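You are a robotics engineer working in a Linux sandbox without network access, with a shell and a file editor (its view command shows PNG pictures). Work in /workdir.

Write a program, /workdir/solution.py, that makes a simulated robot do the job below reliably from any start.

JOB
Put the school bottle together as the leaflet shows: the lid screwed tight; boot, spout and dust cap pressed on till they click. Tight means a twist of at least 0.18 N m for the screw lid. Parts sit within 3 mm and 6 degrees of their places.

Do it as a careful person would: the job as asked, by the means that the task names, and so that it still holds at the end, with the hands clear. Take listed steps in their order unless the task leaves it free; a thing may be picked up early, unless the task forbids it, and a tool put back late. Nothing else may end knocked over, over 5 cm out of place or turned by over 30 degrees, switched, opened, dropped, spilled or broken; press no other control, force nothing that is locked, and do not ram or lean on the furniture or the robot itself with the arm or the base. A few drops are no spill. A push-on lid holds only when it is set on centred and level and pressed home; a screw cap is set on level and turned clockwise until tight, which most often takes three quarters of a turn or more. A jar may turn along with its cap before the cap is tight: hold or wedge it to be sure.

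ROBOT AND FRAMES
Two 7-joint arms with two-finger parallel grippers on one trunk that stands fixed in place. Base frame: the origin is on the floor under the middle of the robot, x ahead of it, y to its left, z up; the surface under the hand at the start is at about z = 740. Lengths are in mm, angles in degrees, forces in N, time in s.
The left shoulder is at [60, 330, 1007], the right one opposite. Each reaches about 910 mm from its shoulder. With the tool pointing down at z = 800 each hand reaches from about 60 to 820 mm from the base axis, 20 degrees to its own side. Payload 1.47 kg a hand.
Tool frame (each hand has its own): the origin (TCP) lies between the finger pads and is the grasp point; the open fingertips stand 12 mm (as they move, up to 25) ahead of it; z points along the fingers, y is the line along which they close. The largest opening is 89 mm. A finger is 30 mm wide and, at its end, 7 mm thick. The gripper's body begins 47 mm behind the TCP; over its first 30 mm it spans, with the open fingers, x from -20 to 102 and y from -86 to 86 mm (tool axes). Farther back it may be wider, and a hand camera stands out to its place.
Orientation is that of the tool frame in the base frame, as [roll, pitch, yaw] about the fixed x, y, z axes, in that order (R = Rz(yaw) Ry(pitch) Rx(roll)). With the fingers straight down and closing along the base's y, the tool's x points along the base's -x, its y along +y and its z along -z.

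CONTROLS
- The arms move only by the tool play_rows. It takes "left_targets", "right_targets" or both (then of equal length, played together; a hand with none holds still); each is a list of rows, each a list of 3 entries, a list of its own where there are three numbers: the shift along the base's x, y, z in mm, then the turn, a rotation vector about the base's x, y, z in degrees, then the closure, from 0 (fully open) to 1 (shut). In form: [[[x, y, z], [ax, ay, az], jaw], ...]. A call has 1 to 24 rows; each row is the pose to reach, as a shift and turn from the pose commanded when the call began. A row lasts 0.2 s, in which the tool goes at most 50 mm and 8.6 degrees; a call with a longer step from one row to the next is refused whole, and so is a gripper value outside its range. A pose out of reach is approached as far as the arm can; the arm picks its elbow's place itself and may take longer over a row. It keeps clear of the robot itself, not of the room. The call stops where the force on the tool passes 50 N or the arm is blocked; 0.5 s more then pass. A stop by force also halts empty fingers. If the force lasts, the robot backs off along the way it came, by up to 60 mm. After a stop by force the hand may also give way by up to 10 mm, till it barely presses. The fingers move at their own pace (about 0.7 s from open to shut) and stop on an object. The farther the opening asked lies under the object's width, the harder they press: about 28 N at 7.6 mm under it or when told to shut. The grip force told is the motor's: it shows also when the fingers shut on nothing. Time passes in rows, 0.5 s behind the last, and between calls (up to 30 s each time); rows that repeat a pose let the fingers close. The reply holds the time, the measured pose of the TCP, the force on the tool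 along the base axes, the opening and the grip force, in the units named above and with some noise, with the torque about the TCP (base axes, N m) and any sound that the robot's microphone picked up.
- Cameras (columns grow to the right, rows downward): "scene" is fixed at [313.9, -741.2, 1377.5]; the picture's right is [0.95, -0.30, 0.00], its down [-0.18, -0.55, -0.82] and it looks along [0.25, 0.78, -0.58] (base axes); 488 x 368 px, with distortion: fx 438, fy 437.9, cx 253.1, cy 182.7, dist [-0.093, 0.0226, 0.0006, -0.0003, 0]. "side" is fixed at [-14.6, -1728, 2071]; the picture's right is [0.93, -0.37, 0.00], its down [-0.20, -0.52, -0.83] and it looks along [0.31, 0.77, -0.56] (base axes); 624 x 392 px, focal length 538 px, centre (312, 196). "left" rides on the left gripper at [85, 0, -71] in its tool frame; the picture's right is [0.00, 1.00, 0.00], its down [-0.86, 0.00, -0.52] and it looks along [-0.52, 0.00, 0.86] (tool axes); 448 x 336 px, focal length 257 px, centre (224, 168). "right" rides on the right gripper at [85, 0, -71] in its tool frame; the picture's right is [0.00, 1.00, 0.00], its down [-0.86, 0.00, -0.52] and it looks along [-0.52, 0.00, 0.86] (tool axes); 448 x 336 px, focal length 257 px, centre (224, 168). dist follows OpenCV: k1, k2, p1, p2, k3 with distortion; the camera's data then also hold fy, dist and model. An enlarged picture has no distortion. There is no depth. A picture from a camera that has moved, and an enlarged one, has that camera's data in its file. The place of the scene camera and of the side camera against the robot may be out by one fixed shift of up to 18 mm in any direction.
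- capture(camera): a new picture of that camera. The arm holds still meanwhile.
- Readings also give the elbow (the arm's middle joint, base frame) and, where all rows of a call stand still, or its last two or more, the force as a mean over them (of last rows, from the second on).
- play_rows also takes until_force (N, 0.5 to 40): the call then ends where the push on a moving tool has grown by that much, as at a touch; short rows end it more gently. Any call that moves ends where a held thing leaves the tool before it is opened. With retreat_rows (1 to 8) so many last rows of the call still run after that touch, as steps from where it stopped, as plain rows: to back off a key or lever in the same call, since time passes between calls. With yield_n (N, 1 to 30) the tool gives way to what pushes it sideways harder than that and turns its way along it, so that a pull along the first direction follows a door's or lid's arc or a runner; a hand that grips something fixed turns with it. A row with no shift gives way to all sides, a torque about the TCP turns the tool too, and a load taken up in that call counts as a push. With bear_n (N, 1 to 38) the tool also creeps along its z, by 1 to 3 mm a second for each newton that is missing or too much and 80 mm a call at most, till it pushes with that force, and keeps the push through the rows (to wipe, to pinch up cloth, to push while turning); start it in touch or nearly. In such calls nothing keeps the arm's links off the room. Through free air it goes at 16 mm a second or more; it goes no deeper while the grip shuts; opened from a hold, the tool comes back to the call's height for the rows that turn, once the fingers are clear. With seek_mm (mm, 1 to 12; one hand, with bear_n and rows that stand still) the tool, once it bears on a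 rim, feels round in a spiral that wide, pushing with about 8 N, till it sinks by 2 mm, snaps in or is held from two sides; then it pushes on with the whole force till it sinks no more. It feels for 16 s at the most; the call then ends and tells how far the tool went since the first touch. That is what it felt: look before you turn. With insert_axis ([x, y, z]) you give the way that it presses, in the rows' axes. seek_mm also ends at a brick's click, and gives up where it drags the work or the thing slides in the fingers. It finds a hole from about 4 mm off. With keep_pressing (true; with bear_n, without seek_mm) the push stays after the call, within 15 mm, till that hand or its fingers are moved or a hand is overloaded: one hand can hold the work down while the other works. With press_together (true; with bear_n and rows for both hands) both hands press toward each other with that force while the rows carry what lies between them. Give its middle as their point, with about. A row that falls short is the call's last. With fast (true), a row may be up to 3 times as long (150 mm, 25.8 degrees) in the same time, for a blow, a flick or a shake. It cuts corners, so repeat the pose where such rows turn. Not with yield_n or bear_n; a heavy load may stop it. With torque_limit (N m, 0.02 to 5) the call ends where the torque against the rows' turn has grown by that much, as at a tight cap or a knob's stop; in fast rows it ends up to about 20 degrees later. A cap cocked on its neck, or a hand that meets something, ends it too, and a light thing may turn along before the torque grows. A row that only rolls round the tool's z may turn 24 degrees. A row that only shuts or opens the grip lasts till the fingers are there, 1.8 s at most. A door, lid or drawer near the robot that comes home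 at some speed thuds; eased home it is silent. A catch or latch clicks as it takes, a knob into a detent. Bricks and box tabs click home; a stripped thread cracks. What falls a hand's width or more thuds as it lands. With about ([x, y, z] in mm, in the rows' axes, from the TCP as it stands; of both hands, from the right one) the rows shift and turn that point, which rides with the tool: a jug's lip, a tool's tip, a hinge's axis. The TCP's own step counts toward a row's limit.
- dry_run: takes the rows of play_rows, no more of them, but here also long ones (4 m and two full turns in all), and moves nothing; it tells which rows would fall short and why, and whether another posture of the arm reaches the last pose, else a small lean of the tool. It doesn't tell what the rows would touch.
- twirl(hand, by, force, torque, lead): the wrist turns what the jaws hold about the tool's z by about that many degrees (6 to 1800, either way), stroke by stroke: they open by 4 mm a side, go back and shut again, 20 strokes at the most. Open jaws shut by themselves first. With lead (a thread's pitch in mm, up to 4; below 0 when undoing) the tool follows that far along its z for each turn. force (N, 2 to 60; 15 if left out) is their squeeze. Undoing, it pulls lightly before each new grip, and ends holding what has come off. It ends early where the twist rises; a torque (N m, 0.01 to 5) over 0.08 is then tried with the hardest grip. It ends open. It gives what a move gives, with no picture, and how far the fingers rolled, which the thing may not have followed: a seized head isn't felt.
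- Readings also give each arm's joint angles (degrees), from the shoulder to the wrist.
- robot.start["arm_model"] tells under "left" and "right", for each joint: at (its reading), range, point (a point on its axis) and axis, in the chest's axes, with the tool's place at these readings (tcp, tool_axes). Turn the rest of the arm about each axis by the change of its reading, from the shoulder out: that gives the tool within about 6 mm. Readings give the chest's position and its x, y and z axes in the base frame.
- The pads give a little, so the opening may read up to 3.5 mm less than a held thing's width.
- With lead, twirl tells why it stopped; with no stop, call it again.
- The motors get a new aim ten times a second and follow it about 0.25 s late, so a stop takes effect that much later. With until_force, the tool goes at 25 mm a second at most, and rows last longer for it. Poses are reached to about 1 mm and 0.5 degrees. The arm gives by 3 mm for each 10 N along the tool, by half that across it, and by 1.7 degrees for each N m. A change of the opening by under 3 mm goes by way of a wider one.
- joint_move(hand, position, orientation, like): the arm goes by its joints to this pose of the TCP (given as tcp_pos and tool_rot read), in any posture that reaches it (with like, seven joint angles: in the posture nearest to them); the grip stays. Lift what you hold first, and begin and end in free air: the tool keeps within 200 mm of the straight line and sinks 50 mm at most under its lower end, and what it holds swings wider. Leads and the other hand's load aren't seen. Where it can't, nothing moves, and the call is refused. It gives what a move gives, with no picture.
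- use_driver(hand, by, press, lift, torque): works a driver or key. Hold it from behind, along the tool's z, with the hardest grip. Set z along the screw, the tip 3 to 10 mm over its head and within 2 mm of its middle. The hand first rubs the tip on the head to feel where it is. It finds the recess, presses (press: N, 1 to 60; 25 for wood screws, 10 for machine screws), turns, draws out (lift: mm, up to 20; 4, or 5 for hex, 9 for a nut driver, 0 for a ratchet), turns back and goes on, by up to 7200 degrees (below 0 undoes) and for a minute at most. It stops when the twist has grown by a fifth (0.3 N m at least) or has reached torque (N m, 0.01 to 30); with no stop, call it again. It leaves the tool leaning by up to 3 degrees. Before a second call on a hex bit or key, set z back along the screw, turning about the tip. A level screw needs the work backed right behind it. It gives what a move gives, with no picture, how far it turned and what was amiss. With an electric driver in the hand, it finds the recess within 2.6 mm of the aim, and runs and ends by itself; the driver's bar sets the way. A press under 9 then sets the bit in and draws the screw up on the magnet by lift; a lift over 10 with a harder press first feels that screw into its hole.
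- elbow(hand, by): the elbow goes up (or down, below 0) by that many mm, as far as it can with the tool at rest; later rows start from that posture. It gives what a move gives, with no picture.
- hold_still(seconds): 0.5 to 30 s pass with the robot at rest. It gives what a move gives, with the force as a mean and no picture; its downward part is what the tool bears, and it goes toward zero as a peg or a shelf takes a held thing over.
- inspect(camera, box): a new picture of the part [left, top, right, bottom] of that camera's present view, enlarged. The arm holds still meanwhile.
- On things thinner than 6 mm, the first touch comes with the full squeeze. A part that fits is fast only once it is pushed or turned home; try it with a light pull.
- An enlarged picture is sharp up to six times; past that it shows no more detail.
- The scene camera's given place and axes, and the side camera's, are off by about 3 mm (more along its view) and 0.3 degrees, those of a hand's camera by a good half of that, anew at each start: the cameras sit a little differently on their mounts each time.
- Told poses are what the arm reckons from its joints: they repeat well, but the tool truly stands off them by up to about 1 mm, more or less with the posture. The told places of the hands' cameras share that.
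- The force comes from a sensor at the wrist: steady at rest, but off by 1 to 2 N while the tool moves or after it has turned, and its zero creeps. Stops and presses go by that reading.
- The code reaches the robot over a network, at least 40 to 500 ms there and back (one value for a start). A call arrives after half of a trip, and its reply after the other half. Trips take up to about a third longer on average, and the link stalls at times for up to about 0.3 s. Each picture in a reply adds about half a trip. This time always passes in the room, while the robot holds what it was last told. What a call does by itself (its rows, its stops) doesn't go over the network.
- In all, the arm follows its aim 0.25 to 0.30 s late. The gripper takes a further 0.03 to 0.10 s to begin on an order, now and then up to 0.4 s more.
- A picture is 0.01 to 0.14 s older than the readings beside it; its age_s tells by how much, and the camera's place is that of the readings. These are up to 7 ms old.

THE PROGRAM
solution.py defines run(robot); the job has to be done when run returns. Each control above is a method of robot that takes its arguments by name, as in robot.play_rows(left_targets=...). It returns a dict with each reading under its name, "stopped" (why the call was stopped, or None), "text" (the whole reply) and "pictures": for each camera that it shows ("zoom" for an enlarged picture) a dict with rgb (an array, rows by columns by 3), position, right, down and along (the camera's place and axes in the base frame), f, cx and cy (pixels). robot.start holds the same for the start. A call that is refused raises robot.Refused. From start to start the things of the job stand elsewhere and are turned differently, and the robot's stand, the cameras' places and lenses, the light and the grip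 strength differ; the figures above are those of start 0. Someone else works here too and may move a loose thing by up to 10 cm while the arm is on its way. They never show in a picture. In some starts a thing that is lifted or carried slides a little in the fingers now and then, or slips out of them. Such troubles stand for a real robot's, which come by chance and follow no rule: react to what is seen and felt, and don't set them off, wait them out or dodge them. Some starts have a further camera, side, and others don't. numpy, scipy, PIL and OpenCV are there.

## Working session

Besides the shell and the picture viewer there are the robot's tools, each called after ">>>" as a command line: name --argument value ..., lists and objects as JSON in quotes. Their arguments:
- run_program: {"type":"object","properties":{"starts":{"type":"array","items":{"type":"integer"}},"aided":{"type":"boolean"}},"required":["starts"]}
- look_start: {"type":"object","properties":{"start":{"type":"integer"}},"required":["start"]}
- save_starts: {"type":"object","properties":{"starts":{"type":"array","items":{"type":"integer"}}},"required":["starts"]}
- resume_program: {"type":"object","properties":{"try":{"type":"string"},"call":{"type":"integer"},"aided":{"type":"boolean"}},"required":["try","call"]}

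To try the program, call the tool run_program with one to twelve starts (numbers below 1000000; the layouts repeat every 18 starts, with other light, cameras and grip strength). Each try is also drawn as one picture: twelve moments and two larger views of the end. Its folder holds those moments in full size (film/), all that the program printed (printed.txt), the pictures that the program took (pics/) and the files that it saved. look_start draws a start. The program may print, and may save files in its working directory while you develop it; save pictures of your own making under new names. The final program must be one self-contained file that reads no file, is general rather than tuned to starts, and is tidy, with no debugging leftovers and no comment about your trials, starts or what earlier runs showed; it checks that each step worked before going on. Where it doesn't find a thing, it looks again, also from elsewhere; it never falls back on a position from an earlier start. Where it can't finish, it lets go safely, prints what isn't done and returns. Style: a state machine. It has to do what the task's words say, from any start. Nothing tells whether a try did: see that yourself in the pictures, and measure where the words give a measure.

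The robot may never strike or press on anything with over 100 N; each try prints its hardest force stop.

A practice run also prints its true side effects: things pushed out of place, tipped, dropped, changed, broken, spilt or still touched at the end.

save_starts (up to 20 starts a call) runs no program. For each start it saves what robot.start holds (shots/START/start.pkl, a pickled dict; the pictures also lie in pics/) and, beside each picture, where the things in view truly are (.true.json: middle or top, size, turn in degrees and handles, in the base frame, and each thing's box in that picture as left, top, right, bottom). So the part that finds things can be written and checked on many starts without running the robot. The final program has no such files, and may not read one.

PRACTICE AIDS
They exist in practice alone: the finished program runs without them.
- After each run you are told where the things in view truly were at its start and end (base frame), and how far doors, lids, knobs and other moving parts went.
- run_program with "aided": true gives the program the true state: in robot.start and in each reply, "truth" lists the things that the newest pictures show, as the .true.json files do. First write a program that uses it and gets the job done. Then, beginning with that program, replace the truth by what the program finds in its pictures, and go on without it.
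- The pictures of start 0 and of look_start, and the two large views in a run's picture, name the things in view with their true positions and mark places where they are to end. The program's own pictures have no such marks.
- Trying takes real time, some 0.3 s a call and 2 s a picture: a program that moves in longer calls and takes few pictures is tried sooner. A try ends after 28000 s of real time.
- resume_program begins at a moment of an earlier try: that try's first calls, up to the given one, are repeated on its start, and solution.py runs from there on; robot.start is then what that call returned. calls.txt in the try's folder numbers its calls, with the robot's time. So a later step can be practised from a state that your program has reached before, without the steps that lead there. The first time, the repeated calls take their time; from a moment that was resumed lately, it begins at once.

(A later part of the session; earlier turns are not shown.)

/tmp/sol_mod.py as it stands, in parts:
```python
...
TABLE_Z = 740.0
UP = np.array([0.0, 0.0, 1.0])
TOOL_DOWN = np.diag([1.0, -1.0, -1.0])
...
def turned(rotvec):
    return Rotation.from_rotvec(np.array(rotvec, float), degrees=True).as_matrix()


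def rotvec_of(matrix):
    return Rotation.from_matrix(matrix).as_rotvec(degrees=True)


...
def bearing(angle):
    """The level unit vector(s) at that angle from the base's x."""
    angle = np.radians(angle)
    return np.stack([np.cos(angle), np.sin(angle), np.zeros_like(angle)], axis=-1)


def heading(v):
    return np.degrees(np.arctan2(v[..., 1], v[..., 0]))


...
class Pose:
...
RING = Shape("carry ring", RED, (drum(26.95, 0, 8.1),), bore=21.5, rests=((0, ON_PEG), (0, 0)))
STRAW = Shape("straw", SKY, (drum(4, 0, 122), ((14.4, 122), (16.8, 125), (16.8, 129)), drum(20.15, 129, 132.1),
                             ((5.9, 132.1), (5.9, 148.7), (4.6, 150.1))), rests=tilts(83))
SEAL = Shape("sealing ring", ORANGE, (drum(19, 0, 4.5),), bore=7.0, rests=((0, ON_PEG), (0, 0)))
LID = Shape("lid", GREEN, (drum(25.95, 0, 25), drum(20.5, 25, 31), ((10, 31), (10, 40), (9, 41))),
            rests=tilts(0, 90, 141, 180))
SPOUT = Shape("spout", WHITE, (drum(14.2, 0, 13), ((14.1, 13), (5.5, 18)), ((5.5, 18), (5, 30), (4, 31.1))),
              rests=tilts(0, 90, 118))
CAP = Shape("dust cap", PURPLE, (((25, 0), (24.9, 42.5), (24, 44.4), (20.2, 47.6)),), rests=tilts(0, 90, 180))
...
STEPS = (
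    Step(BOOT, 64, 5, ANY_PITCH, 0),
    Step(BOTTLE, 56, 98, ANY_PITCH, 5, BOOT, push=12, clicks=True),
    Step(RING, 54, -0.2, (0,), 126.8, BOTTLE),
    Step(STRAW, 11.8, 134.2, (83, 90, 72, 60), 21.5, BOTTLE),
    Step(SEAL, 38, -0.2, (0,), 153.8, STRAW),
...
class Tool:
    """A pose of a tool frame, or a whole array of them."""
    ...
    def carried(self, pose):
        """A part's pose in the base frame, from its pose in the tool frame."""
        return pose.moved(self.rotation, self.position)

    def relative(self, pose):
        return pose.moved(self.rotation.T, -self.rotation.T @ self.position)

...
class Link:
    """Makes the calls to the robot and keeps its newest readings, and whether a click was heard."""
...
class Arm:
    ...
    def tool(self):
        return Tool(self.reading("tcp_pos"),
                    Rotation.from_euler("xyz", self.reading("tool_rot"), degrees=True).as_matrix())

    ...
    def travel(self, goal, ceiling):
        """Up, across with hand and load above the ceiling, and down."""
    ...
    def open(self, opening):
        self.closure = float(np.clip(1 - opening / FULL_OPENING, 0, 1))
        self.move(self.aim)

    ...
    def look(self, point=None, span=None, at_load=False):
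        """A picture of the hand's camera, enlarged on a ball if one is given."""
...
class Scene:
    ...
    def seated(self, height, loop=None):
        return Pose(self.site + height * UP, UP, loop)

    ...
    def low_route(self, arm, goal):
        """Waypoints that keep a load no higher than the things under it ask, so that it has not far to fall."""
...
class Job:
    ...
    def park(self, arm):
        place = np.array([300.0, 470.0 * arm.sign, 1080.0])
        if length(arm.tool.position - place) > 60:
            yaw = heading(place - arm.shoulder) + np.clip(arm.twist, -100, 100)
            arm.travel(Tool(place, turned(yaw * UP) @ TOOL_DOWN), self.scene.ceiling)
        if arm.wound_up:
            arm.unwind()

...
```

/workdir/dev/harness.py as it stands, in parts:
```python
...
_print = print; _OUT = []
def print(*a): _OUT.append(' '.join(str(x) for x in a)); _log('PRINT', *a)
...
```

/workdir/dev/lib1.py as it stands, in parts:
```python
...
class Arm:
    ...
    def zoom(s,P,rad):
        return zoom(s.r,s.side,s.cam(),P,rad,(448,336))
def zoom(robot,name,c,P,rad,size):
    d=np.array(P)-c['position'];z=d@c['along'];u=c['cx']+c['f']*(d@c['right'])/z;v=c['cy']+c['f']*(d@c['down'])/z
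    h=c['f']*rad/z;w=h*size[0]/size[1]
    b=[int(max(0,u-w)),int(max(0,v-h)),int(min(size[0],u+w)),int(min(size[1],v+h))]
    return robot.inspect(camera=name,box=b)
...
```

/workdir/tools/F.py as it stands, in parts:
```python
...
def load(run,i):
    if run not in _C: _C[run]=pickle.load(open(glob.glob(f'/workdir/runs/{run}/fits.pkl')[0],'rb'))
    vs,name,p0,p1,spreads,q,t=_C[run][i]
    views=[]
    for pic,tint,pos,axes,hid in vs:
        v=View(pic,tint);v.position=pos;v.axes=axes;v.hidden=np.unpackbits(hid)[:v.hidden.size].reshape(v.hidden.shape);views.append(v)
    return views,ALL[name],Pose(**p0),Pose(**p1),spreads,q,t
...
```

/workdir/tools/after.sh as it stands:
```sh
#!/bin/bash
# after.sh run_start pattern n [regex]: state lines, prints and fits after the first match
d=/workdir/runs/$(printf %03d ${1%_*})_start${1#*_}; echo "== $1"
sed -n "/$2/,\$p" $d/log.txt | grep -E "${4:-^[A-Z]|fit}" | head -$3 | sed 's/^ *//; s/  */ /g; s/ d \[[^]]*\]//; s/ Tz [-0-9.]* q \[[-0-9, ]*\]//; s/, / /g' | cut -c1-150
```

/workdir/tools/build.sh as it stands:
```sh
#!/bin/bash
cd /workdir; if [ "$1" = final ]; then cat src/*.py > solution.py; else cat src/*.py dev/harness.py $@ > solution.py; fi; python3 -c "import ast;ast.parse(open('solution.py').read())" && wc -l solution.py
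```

```bash
cd /workdir; python3 - <<'E'
from PIL import Image
d='runs/028_start111/pics/'
ims=[Image.open(d+n+'.png').convert('RGB').resize((448,336)) for n in ('178_zoom','185_zoom','187_right','189_right')]
s=Image.new('RGB',(896,672))
for i,m in enumerate(ims): s.paste(m,(448*(i%2),336*(i//2)))
s.save('view/a.png')
E
cat > tools/t11.py <<'E'
import sys,pickle; sys.path.insert(0,'/workdir')
from F import *
from S import *
class R: pass
r=R(); r.start=pickle.load(open('/workdir/shots/3/start.pkl','rb'))
j=Job(r); sc=j.scene; arm=j.arms['right']
sc.seen_as_table[14:110,12:130]=True
sc.site=np.array([488.1,100.8,TABLE_Z]); sc.fitted={s.part:sc.seated(s.seat) for s in STEPS[:3]}
sc.fitted[RING]=sc.seated(126.8,bearing(180.))
for sh,p in ((SEAL,[578,-260,757.4]),(LID,[585,34,740]),(SPOUT,[470,-110,740]),(CAP,[555,-148,740])): sc.loose[sh]=Pose(np.array(p,float),UP)
def setp(p,rot): j.link.readings.update(right_tcp_pos=p,right_tool_rot=rot,right_width=11.6); arm.aim=arm.tool
setp([412.0,-372.9,778.4],[-170,7.1,15.3])
p1=load('028_start111',70)[3]; arm.held=STRAW; arm.in_hand=arm.tool.relative(p1)
setp([411.6,-372.8,804.5],[-170,7.1,15.3]); j.link.readings['right_joint angles'][6]=-20
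goal=Tool(np.array([472.8,58.4,965.3]),Rotation.from_euler('xyz',[180,0,70],degrees=True).as_matrix())
for w in sc.low_route(arm,goal): print(w.position.round(0), heading(w.x).round(0), w.carried(arm.in_hand).foot.round(0))
E
cd tools; python3 t11.py
```

```text
[ 412. -373.  812.] 15.0 [ 552. -331.  778.]
[ 401. -348.  812.] 18.0 [ 539. -299.  780.]
[ 390. -323.  812.] 21.0 [ 526. -268.  782.]
[ 380. -299.  812.] 24.0 [ 514. -237.  784.]
[ 372. -275.  812.] 27.0 [ 502. -206.  786.]
[ 364. -250.  828.] 29.0 [ 492. -175.  804.]
[ 359. -226.  828.] 32.0 [ 483. -145.  805.]
[ 355. -203.  836.] 35.0 [ 475. -115.  815.]
[ 354. -179.  836.] 38.0 [470. -86. 816.]
[ 355. -156.  836.] 41.0 [466. -57. 817.]
[ 358. -134.  812.] 44.0 [464. -29. 794.]
[ 363. -111.  804.] 47.0 [464.  -1. 787.]
[371. -89. 804.] 50.0 [467.  26. 788.]
[381. -68. 948.] 53.0 [471.  52. 932.]
[393. -46. 948.] 55.0 [477.  78. 933.]
[407. -25. 948.] 58.0 [485. 103. 933.]
[422.  -4. 948.] 61.0 [493. 128. 933.]
[438.  17. 948.] 64.0 [503. 152. 933.]
[455.  38. 948.] 67.0 [513. 176. 932.]
[473.  58. 948.] 70.0 [524. 199. 932.]
[473.  58. 965.] 70.0 [524. 199. 949.]
```

View /workdir/view/a.png

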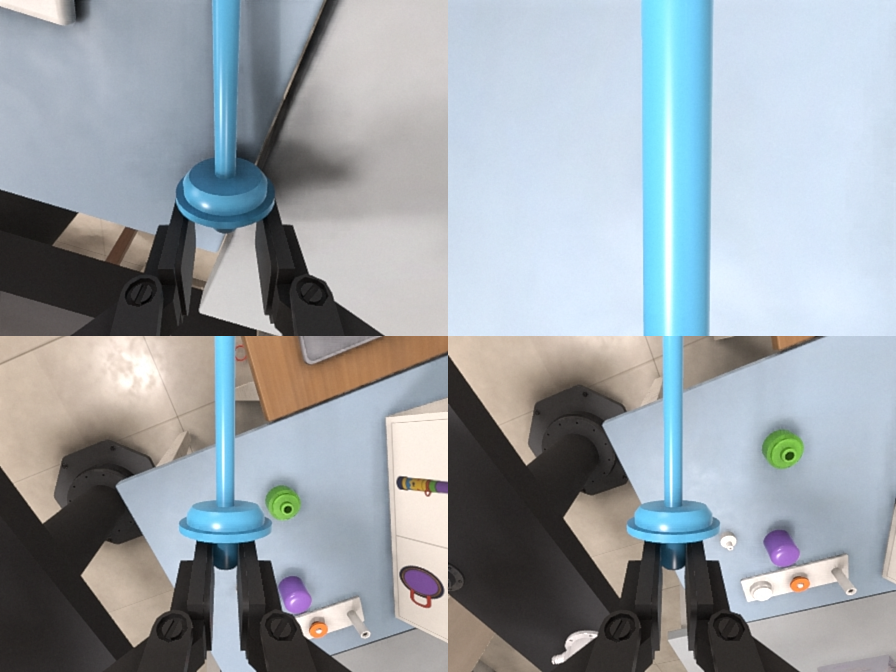

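```bash
cd /workdir; cat > dev/r1.py <<'E'

def run(robot):
    link = Link(robot); 
    def truth(tag):
        r = robot.capture(camera='side')
        _print(tag, [(t['name'][-6:], t['centre'], t['tilt'], t['yaw']) for t in r['truth'] if t['name'] in ('school bottle', 'drinking straw', 'carry ring')], r['right_tcp_pos'])
        return r
    r = truth('before')
    W = [(412,-373,812,15),(401,-348,812,18),(390,-323,812,21),(380,-299,812,24),(372,-275,812,27),(364,-250,828,29),(359,-226,828,32),(355,-203,836,35),(354,-179,836,38),(355,-156,836,41),(358,-134,812,44),(363,-111,804,47),(371,-89,804,50),(373.5,-84,840,50.7),(376,-78.5,876,51.5),(378.5,-73,912,52.2),(381,-68,948,53),(393,-46,948,55),(407,-25,948,58),(422,-4,948,61),(438,17,948,64)]
    p0 = np.array(r['right_tcp_pos']); R0 = Rotation.from_euler('xyz', r['right_tool_rot'], degrees=True).as_matrix()
    rows = []
    for x, y, z, yaw in W:
        s = (70 - yaw) / 55
        R = Rotation.from_euler('xyz', [180 + 10 * s, 7 * s, yaw], degrees=True).as_matrix()
        rows.append([(np.array([x, y, z]) - p0).tolist(), rotvec_of(R @ R0.T).tolist(), 1.0])
    r = robot.play_rows(right_targets=rows[:17]); _print(r['clock'], r['right_joint angles'])
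    truth('after 17')
E
tools/build.sh dev/r1.py
```

```text
1853 solution.py
```

>>> resume_program --try "028_start111" --call 155 --aided true

```text
start 111: the program crashed; ended at 190 s after 1 calls; force stops 0; side effects: sb straw is still touched; picture: runs/029_start111/film.png
truly, at the start (base frame, mm): bottle boot middle [488.0, 103.0, 753.0], turned -91.0 degrees; carry ring middle [489.0, -260.0, 762.0], turned -180.0 degrees; drinking straw middle [481.0, -351.0, 753.0], turned -81.0 degrees; sealing ring middle [578.0, -260.0, 760.0], turned 90.0 degrees; school bottle middle [606.0, -63.0, 813.0], turned 45.0 degrees; screw lid middle [585.0, 34.0, 761.0], turned 174.0 degrees; drinking spout middle [470.0, -110.0, 755.0], turned 7.0 degrees; dust cap middle [555.0, -148.0, 764.0], turned 178.0 degrees; drying stand middle [573.0, -260.0, 770.0], turned -90.0 degrees; plait tassel middle [723.0, 272.0, 754.0], turned -90.0 degrees; moon ornament middle [716.0, 350.0, 750.0], turned -90.0 degrees; jewellery tray middle [763.0, 305.0, 745.0], turned -90.0 degrees; large head jewel middle [803.0, 265.0, 750.0], turned -90.0 degrees; medium medallion middle [808.0, 350.0, 750.0], turned -90.0 degrees
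truly, at the end (base frame, mm): bottle boot middle [488.0, 102.0, 753.0], turned -91.0 degrees; carry ring middle [474.0, 101.0, 871.0], turned -179.0 degrees; drinking straw middle [481.0, -351.0, 779.0], turned -81.0 degrees; sealing ring middle [578.0, -260.0, 760.0], turned 90.0 degrees; school bottle middle [488.0, 102.0, 818.0], turned -136.0 degrees; screw lid middle [585.0, 34.0, 761.0], turned 174.0 degrees; drinking spout middle [470.0, -110.0, 755.0], turned 7.0 degrees; dust cap middle [555.0, -148.0, 764.0], turned 178.0 degrees; drying stand middle [573.0, -260.0, 770.0], turned -90.0 degrees
Traceback (most recent call last):
  File "solution.py", line 1844, in run
    r = truth('before')
  File "solution.py", line 1842, in truth
    _print(tag, [(t['name'][-6:], t['centre'], t['tilt'], t['yaw']) for t in r['truth'] if t['name'] in ('school bottle', 'drinking straw', 'carry ring')], r['right_tcp_pos'])
                                                                                                                                                            ~^^^^^^^^^^^^^^^^^
KeyError: 'right_tcp_pos'
```

```bash
cd /workdir; sed -i "s/, r\['right_tcp_pos'\])$/)/; s/    r = truth('before')/    r = robot.start/; s/rows\[:17\]/rows[:21]/" dev/r1.py; tools/build.sh dev/r1.py
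```

```text
1853 solution.py
```

>>> resume_program --try "028_start111" --call 155 --aided true

```text
start 111: the program ran to its end; ended at 194 s after 2 calls; force stops 0; side effects: sb boot on the floor; sb bottle on the floor; sb ring on the floor; sb straw is still touched; picture: runs/030_start111/film.png
truly, at the start (base frame, mm): bottle boot middle [488.0, 103.0, 753.0], turned -91.0 degrees; carry ring middle [489.0, -260.0, 762.0], turned -180.0 degrees; drinking straw middle [481.0, -351.0, 753.0], turned -81.0 degrees; sealing ring middle [578.0, -260.0, 760.0], turned 90.0 degrees; school bottle middle [606.0, -63.0, 813.0], turned 45.0 degrees; screw lid middle [585.0, 34.0, 761.0], turned 174.0 degrees; drinking spout middle [470.0, -110.0, 755.0], turned 7.0 degrees; dust cap middle [555.0, -148.0, 764.0], turned 178.0 degrees; drying stand middle [573.0, -260.0, 770.0], turned -90.0 degrees; plait tassel middle [723.0, 272.0, 754.0], turned -90.0 degrees; moon ornament middle [716.0, 350.0, 750.0], turned -90.0 degrees; jewellery tray middle [763.0, 305.0, 745.0], turned -90.0 degrees; large head jewel middle [803.0, 265.0, 750.0], turned -90.0 degrees; medium medallion middle [808.0, 350.0, 750.0], turned -90.0 degrees
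truly, at the end (base frame, mm): bottle boot middle [494.0, 137.0, 774.0], turned -71.0 degrees; carry ring middle [501.0, 251.0, 807.0], turned 172.0 degrees; drinking straw middle [471.0, 84.0, 912.0], turned -38.0 degrees; sealing ring middle [578.0, -260.0, 760.0], turned 90.0 degrees; school bottle middle [505.0, 199.0, 791.0], turned -170.0 degrees; screw lid middle [585.0, 34.0, 761.0], turned 174.0 degrees; drinking spout middle [470.0, -110.0, 755.0], turned 7.0 degrees; dust cap middle [555.0, -148.0, 764.0], turned 178.0 degrees; drying stand middle [573.0, -260.0, 770.0], turned -90.0 degrees; plait tassel middle [723.0, 272.0, 754.0], turned -90.0 degrees; bottle leaflet middle [853.0, -112.0, 873.0], turned -94.0 degrees
194.1 [28.0, 10.7, 15.2, 107.2, -2.1, 63.8, -20.3]
after 17 [('y ring', [492.0, 216.0, 847.0], 51, 176.0), (' straw', [471.0, 84.0, 912.0], 75, -38.0), ('bottle', [499.0, 174.0, 813.0], 51, -151.0)]
```

```bash
cd /workdir; sed -i "s/rows\[:21\]/rows[:17]/" dev/r1.py; tools/build.sh dev/r1.py
```

```text
1853 solution.py
```

>>> resume_program --try "028_start111" --call 155 --aided true

```text
start 111: the program ran to its end; ended at 193 s after 2 calls; force stops 0; side effects: sb straw is still touched; picture: runs/031_start111/film.png
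truly, at the start (base frame, mm): bottle boot middle [488.0, 103.0, 753.0], turned -91.0 degrees; carry ring middle [489.0, -260.0, 762.0], turned -180.0 degrees; drinking straw middle [481.0, -351.0, 753.0], turned -81.0 degrees; sealing ring middle [578.0, -260.0, 760.0], turned 90.0 degrees; school bottle middle [606.0, -63.0, 813.0], turned 45.0 degrees; screw lid middle [585.0, 34.0, 761.0], turned 174.0 degrees; drinking spout middle [470.0, -110.0, 755.0], turned 7.0 degrees; dust cap middle [555.0, -148.0, 764.0], turned 178.0 degrees; drying stand middle [573.0, -260.0, 770.0], turned -90.0 degrees; plait tassel middle [723.0, 272.0, 754.0], turned -90.0 degrees; moon ornament middle [716.0, 350.0, 750.0], turned -90.0 degrees; jewellery tray middle [763.0, 305.0, 745.0], turned -90.0 degrees; large head jewel middle [803.0, 265.0, 750.0], turned -90.0 degrees; medium medallion middle [808.0, 350.0, 750.0], turned -90.0 degrees
truly, at the end (base frame, mm): bottle boot middle [488.0, 102.0, 753.0], turned -91.0 degrees; carry ring middle [474.0, 101.0, 871.0], turned -179.0 degrees; drinking straw middle [424.0, -9.0, 911.0], turned -51.0 degrees; sealing ring middle [578.0, -260.0, 760.0], turned 90.0 degrees; school bottle middle [488.0, 102.0, 818.0], turned -136.0 degrees; screw lid middle [585.0, 34.0, 761.0], turned 174.0 degrees; drinking spout middle [470.0, -110.0, 755.0], turned 7.0 degrees; dust cap middle [555.0, -148.0, 764.0], turned 178.0 degrees; drying stand middle [573.0, -260.0, 770.0], turned -90.0 degrees
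193.3 [25.3, -7.2, 12.3, 127.3, 4.4, 62.8, -17.7]
after 17 [('y ring', [474.0, 101.0, 871.0], 0, -179.0), (' straw', [424.0, -9.0, 911.0], 74, -50.0), ('bottle', [488.0, 102.0, 818.0], 0, -136.0)]
```

```bash
cd /workdir; sed -i "s/rows\[:17\]/rows[:13]/" dev/r1.py; tools/build.sh dev/r1.py; for f in runs/02[08]_*/log.txt runs/019*/log.txt; do echo -n "$(basename $(dirname $f) | sed 's/start//'): "; sed -n '/^SET_ON straw/,$p' $f | grep -m1 "fit" | sed 's/.* q/q/; s/ at \[[^]]*\]//; s/  */ /g'; echo; done | grep q
```

```text
1853 solution.py
020_10: q0.91 n190 tilt 0.3 d [-1.1 -0.2 1. 0. -0.1 -0.1] err [0.3 1. 1. ] true tilt 0
020_11: q0.93 n181 tilt 0.3 d [-0.3 0.2 0.7 -0. 0.3 0.2] err [-0.2 0.7 0.3] true tilt 0
020_13: q0.93 n187 tilt 0.2 d [-0.8 -0.3 0.7 0. 0.2 -0.3] err [0.5 1.4 0.7] true tilt 1
020_16: q0.94 n185 tilt 0.4 d [-0.9 -0.1 0.8 0. 0.4 -0.2] err [0.3 0.4 0.6] true tilt 0
020_17: q0.89 n182 tilt 1.2 d [-1.4 0.3 1.3 -0. 0.9 0.2] err [-0.5 1. 0.8] true tilt 1
020_3: q0.88 n177 tilt 0.1 d [-1. -0.6 1.8 0. 0.2 0.1] err [ 1.6 -0.6 1. ] true tilt 0
020_4: q0.88 n188 tilt 0.2 d [-0.4 0.8 1.3 -0. 0. 0. ] err [-0.6 0.6 1. ] true tilt 0
020_5: q0.95 n184 tilt 0.1 d [-1. -0. 0.1 0. 0. -0.1] err [0.6 0. 0.2] true tilt 0
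020_6: q0.95 n197 tilt 0.2 d [ 0.3 -0.7 0.6 0.1 0.2 -0.2] err [-1.1 -0.8 0.8] true tilt 0
020_7: q0.93 n191 tilt 3.2 d [-0. 0.1 1.5 -0. -3.2 0.1] err [ 0.4 -0.6 0.9] true tilt 4
020_9: q0.87 n187 tilt 0.5 d [-2. 0.8 1.7 -0. 0.4 0. ] err [-1.5 0.5 1.5] true tilt 0
028_100: q0.00 n234 tilt 0.0 d [0. 0. 0. 0. 0. 0.] err [-163. -68.5 83.5] true tilt 83
028_101: q0.88 n183 tilt 0.3 d [-1.7 0.9 1.5 -0. 0.3 0.3] err [-1.3 0.7 1.6] true tilt 0
028_102: q0.94 n175 tilt 0.3 d [ 0.8 -0.3 2. -0. 0.4 -0.1] err [-0.1 0.5 1. ] true tilt 0
028_103: q0.92 n182 tilt 0.2 d [-1. -0.1 0.8 -0. 0.2 0. ] err [-1.1 -1. 1.3] true tilt 0
028_104: q0.91 n175 tilt 0.3 d [-0.3 -0.2 -0. -0. -0.1 0.2] err [0.3 0.7 0.8] true tilt 0
028_105: q0.88 n191 tilt 0.1 d [-1.3 0.6 1. 0. 0.2 -0.1] err [ 0.1 -1.9 -0.2] true tilt 1
028_106: q0.93 n182 tilt 0.7 d [-0.8 -0.1 0.8 0. 0.6 -0. ] err [-0.1 -0. 0.8] true tilt 0
028_107: q0.96 n185 tilt 0.5 d [-0.4 0.1 0.3 -0. 0.2 0.1] err [-0. 0.5 0.6] true tilt 1
028_108: q0.91 n199 tilt 0.2 d [-1.7 0. 1.4 0.1 -0.2 -0.2] err [-0.2 1.5 1.1] true tilt 0
028_109: q0.94 n181 tilt 0.4 d [ 0.2 -0. 0.2 0. 0.4 -0.1] err [0. 0.7 0.5] true tilt 0
028_110: q0.93 n188 tilt 0.5 d [-1.2 -0.3 0.3 0. -0.3 -0. ] err [0.9 0.6 1.8] true tilt 1
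019_0: q0.92 n195 tilt 0.3 d [-1.2 -0.1 1.4 -0. 0.3 0.1] err [0.4 0.5 1.1] true tilt 0
019_1: q0.95 n188 tilt 0.5 d [-0.3 0.5 1.6 -0. 0.6 0.1] err [-0.2 -0.3 0.3] true tilt 0
019_12: q0.90 n172 tilt 0.3 d [-0.8 0.1 1.1 -0. 0.4 -0. ] err [-0.2 0. 0.9] true tilt 0
019_14: q0.85 n181 tilt 0.3 d [-1.2 0.7 1.4 -0. 0.2 0.1] err [-0.8 0.1 1.5] true tilt 0
019_15: q0.85 n191 tilt 1.4 d [-1.2 0.7 2.3 -0. -1.1 0.1] err [-0.6 1.8 1.1] true tilt 2
```

>>> resume_program --try "028_start111" --call 155 --aided true

```text
start 111: the program ran to its end; ended at 193 s after 2 calls; force stops 0; side effects: sb straw is still touched; picture: runs/032_start111/film.png
truly, at the start (base frame, mm): bottle boot middle [488.0, 103.0, 753.0], turned -91.0 degrees; carry ring middle [489.0, -260.0, 762.0], turned -180.0 degrees; drinking straw middle [481.0, -351.0, 753.0], turned -81.0 degrees; sealing ring middle [578.0, -260.0, 760.0], turned 90.0 degrees; school bottle middle [606.0, -63.0, 813.0], turned 45.0 degrees; screw lid middle [585.0, 34.0, 761.0], turned 174.0 degrees; drinking spout middle [470.0, -110.0, 755.0], turned 7.0 degrees; dust cap middle [555.0, -148.0, 764.0], turned 178.0 degrees; drying stand middle [573.0, -260.0, 770.0], turned -90.0 degrees; plait tassel middle [723.0, 272.0, 754.0], turned -90.0 degrees; moon ornament middle [716.0, 350.0, 750.0], turned -90.0 degrees; jewellery tray middle [763.0, 305.0, 745.0], turned -90.0 degrees; large head jewel middle [803.0, 265.0, 750.0], turned -90.0 degrees; medium medallion middle [808.0, 350.0, 750.0], turned -90.0 degrees
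truly, at the end (base frame, mm): bottle boot middle [488.0, 102.0, 753.0], turned -91.0 degrees; carry ring middle [474.0, 101.0, 871.0], turned -179.0 degrees; drinking straw middle [416.0, -33.0, 767.0], turned -53.0 degrees; sealing ring middle [578.0, -260.0, 760.0], turned 90.0 degrees; school bottle middle [488.0, 102.0, 818.0], turned -136.0 degrees; screw lid middle [585.0, 34.0, 761.0], turned 174.0 degrees; drinking spout middle [470.0, -110.0, 755.0], turned 7.0 degrees; dust cap middle [555.0, -148.0, 764.0], turned 178.0 degrees; drying stand middle [573.0, -260.0, 770.0], turned -90.0 degrees
192.8 [25.0, 4.8, 11.6, 141.2, 3.3, 37.5, -16.3]
after 17 [('y ring', [474.0, 101.0, 871.0], 0, -179.0), (' straw', [416.0, -33.0, 767.0], 73, -53.0), ('bottle', [488.0, 102.0, 818.0], 0, -136.0)]
```

```bash
cd /workdir; tools/after.sh 28_105 "PRINT GRASP" 75 "^GRASP|^PRINT|fit.*sealing|w 0.0 |w 3[0-9]\.|w 1[0-9]\.|!!" | cut -c1-175
```

```text
== 28_105
PRINT GRASP: the fingers stopped at 0 mm which is not the sealing ring's width
#231 t283.0 r play_1 [538.3 -179.1 785.6] [179.8 -0.1 10.0] w 0.0 g 18.8 F [-2.1 -0.2 8.3]
fit79 #242 sealing ring q1.00 n112 at [ 540.2 -164.7 759.6] tilt 0.0 err [ 0.2 0.3 -0.4] true tilt 0
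fit80 #242 sealing ring q0.54 n112 at [ 540.3 -184.5 742.3] tilt 0.0 err [ 0.3 -19.5 -17.7] true tilt 0
#247 t305.4 l elbow0 [299.6 468.8 1080.0] [179.9 -0.3 130.1] w 88.8 g 0.0 F [0.1 0.2 -0.2] !! left hand out of reach approached as far as the arm can:
fit96 #254 sealing ring q0.98 n109 at [ 537.6 -166.5 759.6] tilt 0.0 err [-2.4 -1.5 -0.4] true tilt 0
GRASP sealing ring right #254 t314.7
fit97 #257 sealing ring q1.00 n109 at [ 537.7 -166.6 759.5] tilt 0.0 err [-2.3 -1.6 -0.5] true tilt 0
#263 t324.3 r play_1 [537.4 -167.0 782.8] [-179.9 0.4 -80.0] w 0.0 g 17.8 F [-1.0 -0.1 2.9]
PRINT GRASP: the fingers stopped at 0 mm which is not the sealing ring's width
#264 t325.1 r play_1 [537.4 -167.0 782.8] [180.0 0.4 -80.0] w 0.0 g 17.9 F [-0.9 -0.2 3.2]
fit99 #275 sealing ring q1.00 n113 at [ 567.2 -158.8 759.6] tilt 0.0 err [ 0.2 0.2 -0.4] true tilt 0
fit100 #275 sealing ring q0.53 n115 at [ 569.8 -178.3 742.3] tilt 0.0 err [ 2.8 -19.3 -17.7] true tilt 0
fit116 #286 sealing ring q1.00 n109 at [ 565. -160.5 759.5] tilt 0.0 err [-2. -1.5 -0.5] true tilt 0
GRASP sealing ring right #286 t353.1
fit117 #289 sealing ring q1.00 n110 at [ 565.1 -161.3 759.4] tilt 0.0 err [-1.9 -2.3 -0.6] true tilt 0
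#292 t360.2 r play_1 [567.4 -159.4 785.7] [-179.7 0.0 -60.1] w 0.0 g 18.1 F [-0.4 -0.3 3.2] !! stopped in row 1 (right hand): the held thing left the 
PRINT GRASP: stopped in row 1 (right hand): the held thing left the tool
#293 t361.0 r play_1 [567.4 -159.4 785.7] [-179.7 0.0 -60.1] w 0.0 g 17.9 F [-0.3 0.2 2.9]
fit119 #304 sealing ring q1.00 n114 at [ 552.1 -168.2 759.6] tilt 0.0 err [ 1.1 0.8 -0.4] true tilt 0
fit120 #304 sealing ring q0.56 n114 at [ 554. -187.9 742.3] tilt 0.0 err [ 3. -18.9 -17.7] true tilt 0
fit136 #315 sealing ring q1.00 n110 at [ 549.4 -169.9 759.6] tilt 0.0 err [-1.6 -0.9 -0.4] true tilt 0
GRASP sealing ring right #315 t388.5
fit137 #318 sealing ring q1.00 n108 at [ 549.4 -170.8 759.5] tilt 0.0 err [-1.6 -1.8 -0.5] true tilt 0
#321 t395.4 r play_1 [549.9 -170.0 785.8] [-180.0 0.1 -60.0] w 0.0 g 15.6 F [-0.8 -0.5 1.2] !! stops so far: 1 the hardest at 50 N stopped in row 1 (r
PRINT GRASP: stopped in row 1 (right hand): the force on the tool passed its limit at 50 N (the readings are from after the stop)
#322 t396.2 r play_1 [549.9 -170.0 785.8] [-179.9 0.1 -60.0] w 0.0 g 15.4 F [-0.1 0.0 0.4] !! stops so far: 1 the hardest at 50 N
#323 t397.7 r play_1 [549.9 -170.0 785.6] [-179.9 0.1 -60.0] w 55.1 g 0.0 F [0.1 -0.1 0.0] !! stops so far: 1 the hardest at 50 N
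#324 t399.3 r play_5 [549.6 -169.8 855.4] [-179.9 0.1 -60.0] w 55.1 g 0.1 F [0.0 0.0 -0.1] !! stops so far: 1 the hardest at 50 N
#325 t400.5 r play_3 [549.7 -170.5 953.5] [-179.9 0.1 -60.0] w 55.1 g 0.0 F [0.0 -0.5 -0.1] !! stops so far: 1 the hardest at 50 N
#326 t402.3 r play_6 [431.8 -58.8 1071.2] [-179.7 -0.1 -50.0] w 55.1 g 0.1 F [0.2 -0.4 -0.3] !! stops so far: 1 the hardest at 50 N
#329 t405.4 r play_11 [299.4 -470.2 1080.4] [179.8 0.0 -114.4] w 55.1 g 0.1 F [0.0 0.7 -0.4] !! stops so far: 1 the hardest at 50 N
#330 t406.2 l play_1 [300.4 470.4 1080.3] [179.9 0.2 129.8] w 88.8 g 0.0 F [-0.1 0.3 0.0] !! stops so far: 1 the hardest at 50 N
#331 t409.4 l play_9 [519.1 230.8 1099.9] [179.9 0.3 90.2] w 88.8 g 0.1 F [-0.4 1.0 -0.7] !! stops so far: 1 the hardest at 50 N
fit139 #333 sealing ring q1.00 n114 at [ 552.1 -168.5 759.6] tilt 0.0 err [ 0.1 0.5 -0.4] true tilt 0
fit140 #333 sealing ring q0.55 n114 at [ 554. -188.4 742.3] tilt 0.0 err [ 2. -19.4 -17.7] true tilt 0
#337 t415.0 l play_9 [300.9 469.3 1080.0] [179.9 -0.2 130.0] w 88.8 g 0.0 F [0.2 0.3 -0.5] !! stops so far: 1 the hardest at 50 N
#338 t416.2 r play_1 [299.8 -469.9 1080.4] [179.7 0.0 -114.4] w 88.8 g 0.0 F [0.0 0.4 0.0] !! stops so far: 1 the hardest at 50 N
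#339 t418.4 r play_8 [520.2 -269.3 1100.4] [-179.8 0.0 -90.0] w 88.8 g 0.0 F [0.0 0.2 0.0] !! stops so far: 1 the hardest at 50 N
#341 t419.9 r play_1 [520.3 -269.5 1099.9] [-179.8 0.0 -90.0] w 54.8 g 0.1 F [-0.1 0.2 -0.3] !! stops so far: 1 the hardest at 50 N
#342 t421.5 r play_5 [551.9 -168.9 954.4] [179.7 0.1 -59.8] w 54.8 g 0.0 F [0.2 -0.2 0.7] !! stops so far: 1 the hardest at 50 N
#343 t422.7 r play_3 [552.1 -168.9 851.6] [179.7 0.1 -59.9] w 54.8 g 0.1 F [-0.1 -0.1 0.0] !! stops so far: 1 the hardest at 50 N
fit156 #344 sealing ring q1.00 n108 at [ 549.8 -170.3 759.5] tilt 0.0 err [-2.2 -1.3 -0.5] true tilt 0
GRASP sealing ring right #344 t422.7
#345 t423.6 r play_1 [549.7 -170.8 845.0] [179.7 0.1 -59.9] w 54.8 g 0.0 F [0.1 0.1 0.0] !! stops so far: 1 the hardest at 50 N
#346 t426.6 r play_12 [549.4 -170.9 786.4] [179.7 0.1 -59.9] w 54.8 g 0.0 F [0.0 -0.1 0.3] !! stops so far: 1 the hardest at 50 N
fit157 #347 sealing ring q1.00 n109 at [ 549.9 -170.7 759.5] tilt 0.0 err [-2.1 -1.7 -0.5] true tilt 0
#348 t427.6 r play_1 [549.9 -171.1 781.6] [179.8 0.1 -59.9] w 54.8 g 0.1 F [0.3 -0.2 0.2] !! stops so far: 1 the hardest at 50 N
#349 t429.0 r play_1 [551.6 -169.7 785.4] [-179.6 0.1 -59.9] w 0.0 g 16.2 F [-0.2 0.2 1.6] !! stops so far: 1 the hardest at 50 N stopped in row 1 (ri
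PRINT GRASP: stopped in row 1 (right hand): the held thing left the tool
#350 t429.8 r play_1 [551.6 -169.7 785.4] [-179.7 0.1 -59.9] w 0.0 g 16.4 F [-0.9 0.1 1.4] !! stops so far: 1 the hardest at 50 N
#351 t431.2 r play_1 [551.8 -169.8 784.8] [-179.7 0.1 -59.9] w 55.1 g 0.1 F [0.1 0.2 0.1] !! stops so far: 1 the hardest at 50 N
#352 t432.9 r play_5 [551.8 -170.0 856.0] [-179.6 0.1 -59.9] w 55.1 g 0.0 F [0.2 0.0 0.1] !! stops so far: 1 the hardest at 50 N
#353 t434.2 r play_3 [551.5 -170.4 952.9] [-179.6 0.1 -59.9] w 55.1 g 0.1 F [0.2 -0.2 -0.4] !! stops so far: 1 the hardest at 50 N
#354 t436.0 r play_6 [430.8 -59.2 1069.7] [179.8 -0.2 -50.1] w 55.1 g 0.1 F [0.3 -0.3 -0.2] !! stops so far: 1 the hardest at 50 N
#357 t439.2 r play_11 [299.9 -470.1 1080.3] [179.9 0.4 -115.0] w 55.1 g 0.1 F [0.6 0.0 -0.4] !! stops so far: 1 the hardest at 50 N
#358 t440.8 l play_1 [300.1 469.4 1080.0] [179.9 -0.2 129.9] w 88.8 g 0.0 F [0.2 0.2 0.0] !! stops so far: 1 the hardest at 50 N
#359 t443.4 l play_9 [520.3 229.6 1099.4] [-179.9 0.2 89.9] w 88.8 g 0.0 F [-0.6 0.6 -0.1] !! stops so far: 1 the hardest at 50 N
fit159 #361 sealing ring q1.00 n112 at [ 554.3 -167.1 759.6] tilt 0.0 err [ 0.3 0.9 -0.4] true tilt 0
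fit160 #361 sealing ring q0.55 n113 at [ 556.3 -187. 742.3] tilt 0.0 err [ 2.3 -19. -17.7] true tilt 0
#365 t448.2 l play_9 [299.7 470.0 1080.4] [-180.0 -0.2 130.3] w 88.8 g 0.0 F [0.2 0.2 -0.4] !! stops so far: 1 the hardest at 50 N
#366 t449.2 r play_1 [300.2 -469.0 1081.2] [-180.0 0.2 -114.9] w 88.8 g 0.1 F [-0.2 0.2 -0.1] !! stops so far: 1 the hardest at 50 N
#367 t452.2 r play_8 [519.8 -271.1 1099.8] [-179.9 -0.1 -90.2] w 88.8 g 0.0 F [-0.1 0.3 0.0] !! stops so far: 1 the hardest at 50 N
#369 t454.4 r play_1 [519.8 -271.0 1099.9] [-179.9 -0.1 -90.2] w 54.8 g 0.1 F [-0.2 0.2 0.3] !! stops so far: 1 the hardest at 50 N
#370 t456.2 r play_5 [554.6 -165.9 953.9] [-179.8 0.0 -59.8] w 54.8 g 0.0 F [-0.4 0.1 0.0] !! stops so far: 1 the hardest at 50 N
#371 t457.4 r play_3 [554.7 -166.0 851.5] [-179.9 -0.1 -59.8] w 54.8 g 0.0 F [-0.3 -0.1 0.6] !! stops so far: 1 the hardest at 50 N
fit176 #372 sealing ring q1.00 n110 at [ 552. -169.3 759.5] tilt 0.0 err [-2. -1.3 -0.5] true tilt 0
GRASP sealing ring right #372 t457.4
#373 t458.3 r play_1 [552.1 -168.7 844.5] [-179.9 -0.1 -59.8] w 54.8 g 0.0 F [-0.1 -0.1 0.1] !! stops so far: 1 the hardest at 50 N
#374 t461.3 r play_12 [552.5 -168.6 786.8] [-179.9 -0.1 -59.8] w 54.8 g 0.0 F [-0.2 -0.4 0.1] !! stops so far: 1 the hardest at 50 N
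fit177 #375 sealing ring q1.00 n108 at [ 552.1 -170. 759.4] tilt 0.0 err [-1.9 -2. -0.6] true tilt 0
#376 t462.4 r play_1 [552.4 -168.6 781.5] [180.0 -0.1 -59.8] w 54.8 g 0.1 F [0.0 -0.3 -0.1] !! stops so far: 1 the hardest at 50 N
#377 t463.2 r play_1 [551.9 -170.1 781.6] [-179.9 -0.1 -59.8] w 54.8 g 0.1 F [0.1 -0.1 -0.3] !! stops so far: 1 the hardest at 50 N
#378 t465.0 r play_1 [552.0 -169.7 783.5] [-179.8 -0.1 -59.8] w 0.0 g 14.3 F [-1.2 -0.4 4.5] !! stops so far: 1 the hardest at 50 N
PRINT GRASP: the fingers stopped at 0 mm which is not the sealing ring's width
```

```bash
cd /workdir; cat > dev/r1.py <<'E'

def run(robot):
    j = Job(robot); arm = j.arms['right']; j.park(j.arms['left'])
    for k, (x, y) in enumerate(((509, -102), (438.5, -130.5))):
        p = np.array([x, y, 757.])
        for d, yaw, pitch in ((45, 112, 30),):
            R = turned(yaw * UP) @ turned([0, -pitch, 0]) @ turned(180 * UP) @ TOOL_DOWN
            arm.travel(Tool(p - d * R[:, 2] + 25 * UP - 40 * bearing(float(yaw)), R), 960)
            arm.look(p, 30)
E
tools/build.sh dev/r1.py; tail -3 runs/028_start102/calls.txt
```

```text
1845 solution.py
404 600.8 s play_rows
405 601.0 s inspect
406 604.6 s play_rows
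```

>>> resume_program --try "028_start102" --call 406 --aided true

```text
start 102: the program ran to its end; ended at 616 s after 7 calls; force stops 0; side effects: none; picture: runs/033_start102/film.png
truly, at the start (base frame, mm): bottle boot middle [550.0, 201.0, 753.0], turned 167.0 degrees; carry ring middle [426.0, -136.0, 762.0], turned -158.0 degrees; drinking straw middle [724.0, 42.0, 753.0], turned 0.0 degrees; sealing ring middle [509.0, -102.0, 760.0], turned 112.0 degrees; school bottle middle [557.0, 30.0, 813.0], turned -100.0 degrees; screw lid middle [422.0, 178.0, 761.0], turned -180.0 degrees; drinking spout middle [461.0, 94.0, 755.0], turned 29.0 degrees; dust cap middle [684.0, 184.0, 764.0], turned 104.0 degrees; drying stand middle [504.0, -104.0, 770.0], turned -68.0 degrees
truly, at the end (base frame, mm): bottle boot middle [420.0, -10.0, 753.0], turned 47.0 degrees; carry ring middle [406.0, -9.0, 871.0], turned 180.0 degrees; drinking straw middle [419.0, -10.0, 837.0], turned 42.0 degrees; sealing ring middle [419.0, -10.0, 896.0], turned -139.0 degrees; school bottle middle [420.0, -10.0, 818.0], turned -103.0 degrees; screw lid middle [420.0, -10.0, 897.0], turned -43.0 degrees; drinking spout middle [420.0, -10.0, 924.0], turned -91.0 degrees; dust cap middle [420.0, -10.0, 926.0], turned -56.0 degrees; drying stand middle [504.0, -104.0, 770.0], turned -68.0 degrees
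```

```bash
cd /workdir; python3 - <<'E'
from PIL import Image; import glob
fs=sorted(glob.glob('runs/033_start102/pics/*zoom.png'))[-2:]; print(fs)
s=Image.new('RGB',(896,336))
for i,f in enumerate(fs): s.paste(Image.open(f).convert('RGB').resize((448,336)),(448*i,0))
s.save('view/a.png')
E
for f in runs/028_*/log.txt runs/020*/log.txt runs/019*/log.txt; do echo -n "$(basename $(dirname $f) | sed 's/start//'): "; sed -n '/^GRASP sealing/,/^CARRY\|^RECOVER/p' $f | sed '/^CARRY\|^RECOVER/q' | grep -E "fit|play_1 " | sed 's/.*err/err/; s/ true.*//; s/.*play_1 \[[^,]*, [^,]*, \([0-9.]*\)\].* w \([0-9.]*\) .*F \[[^,]*, [^,]*, \([-0-9.]*\)\].*/z\1 w\2 F\3/' | tail -n +2 | sed -n '1p;x;$p;x;$p' | tr '\n' '|'; sed -n '/^SET_ON sealing/,/^CHECK/p' $f | sed '/^CHECK/q' | tail -5 | head -1 | sed 's/.*play_1 \[[^,]*, [^,]*, \([0-9.]*\)\].* w \([0-9.]*\) .*F \[[^,]*, [^,]*, \([-0-9.]*\)\].*/ seat z\1 F\3/'; echo; done | grep err
```

```text
['runs/033_start102/pics/456_zoom.png', 'runs/033_start102/pics/460_zoom.png']
028_100: err [ 0.1 -0.8 -0.5]||z781.6 w38.0 F0.1| seat z917.8 F2.0
028_101: err [-0.8 -0.3 -0.3]||z781.7 w37.9 F0.0| seat z918.9 F1.7
028_102: err [-0.2  0.6  0. ]||z782.1 w37.2 F0.5| seat z918.8 F1.7
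028_103: err [-0.4 -1.3 -0.3]||z781.5 w37.5 F0.2| seat z919.1 F3.5
028_104: err [ 0.7 -0.3 -0.3]||z781.9 w38.0 F-0.3| seat z918.6 F1.5
028_105: err [-1.  -1.  -0.6]||z785.6 w0.0 F8.4|
028_106: err [-0.9 -0.3 -0.3]||z782.0 w38.1 F0.1| seat z918.5 F2.5
028_107: err [ 0.5 -1.2 -0.3]||z782.4 w37.6 F-0.1| seat z918.0 F2.8
028_108: err [-0.3  0.7 -0.2]||z781.8 w38.0 F0.1| seat z918.2 F5.5
028_109: err [ 0.1 -1.3 -0.2]||z781.7 w36.7 F-0.1| seat z918.3 F2.7
028_110: err [ 0.8  0.3 -0.2]||z782.3 w37.2 F0.2| seat z918.6 F1.6
020_10: err [ 0.7  0.7 -0.4]||z782.2 w36.8 F0.0| seat z918.7 F2.1
020_11: err [-0.1 -0.2 -0.2]||z781.8 w37.6 F0.0| seat z918.5 F3.5
020_13: err [-0.  -0.3 -0.1]||z781.9 w36.8 F-0.3| seat z918.8 F3.2
020_16: err [ 0.1  0.2 -0.3]||z781.8 w37.6 F0.1| seat z918.5 F2.5
020_17: err [-0.4  0.6 -0.3]||z782.0 w37.6 F0.1| seat z918.3 F3.4
020_3: err [ 0.2 -1.1 -0.3]||z782.0 w38.1 F0.2| seat z918.0 F3.6
020_4: err [-0.5  0.1 -0.6]||z781.8 w38.1 F0.4| seat z917.8 F3.7
020_5: err [ 0.4 -1.5 -0.1]||z782.0 w38.0 F-0.1| seat z918.5 F3.0
020_6: err [-0.7 -0.1 -0.1]||z782.5 w38.0 F0.3| seat z918.6 F4.2
020_7: err [ 0.2  0.  -0.5]||z781.8 w37.5 F-0.1| seat z918.7 F4.5
020_9: err [-1.1 -0.7 -0. ]||z781.9 w37.1 F0.1| seat z918.4 F2.3
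019_0: err [ 0.9  0.6 -0.1]||z782.3 w37.2 F0.0| seat z918.5 F3.1
019_1: err [-1.2  0.  -0.3]||z781.8 w36.7 F0.1| seat z918.7 F1.4
019_12: err [-0.   0.5 -0.1]||z782.1 w37.2 F-0.5| seat z918.4 F3.9
019_14: err [ 0.4 -0.7 -0.3]||z782.0 w38.1 F0.3| seat z918.6 F3.0
019_15: err [ 0.3  0.8 -0.6]||z781.5 w37.3 F-0.2| seat z918.6 F1.7
```

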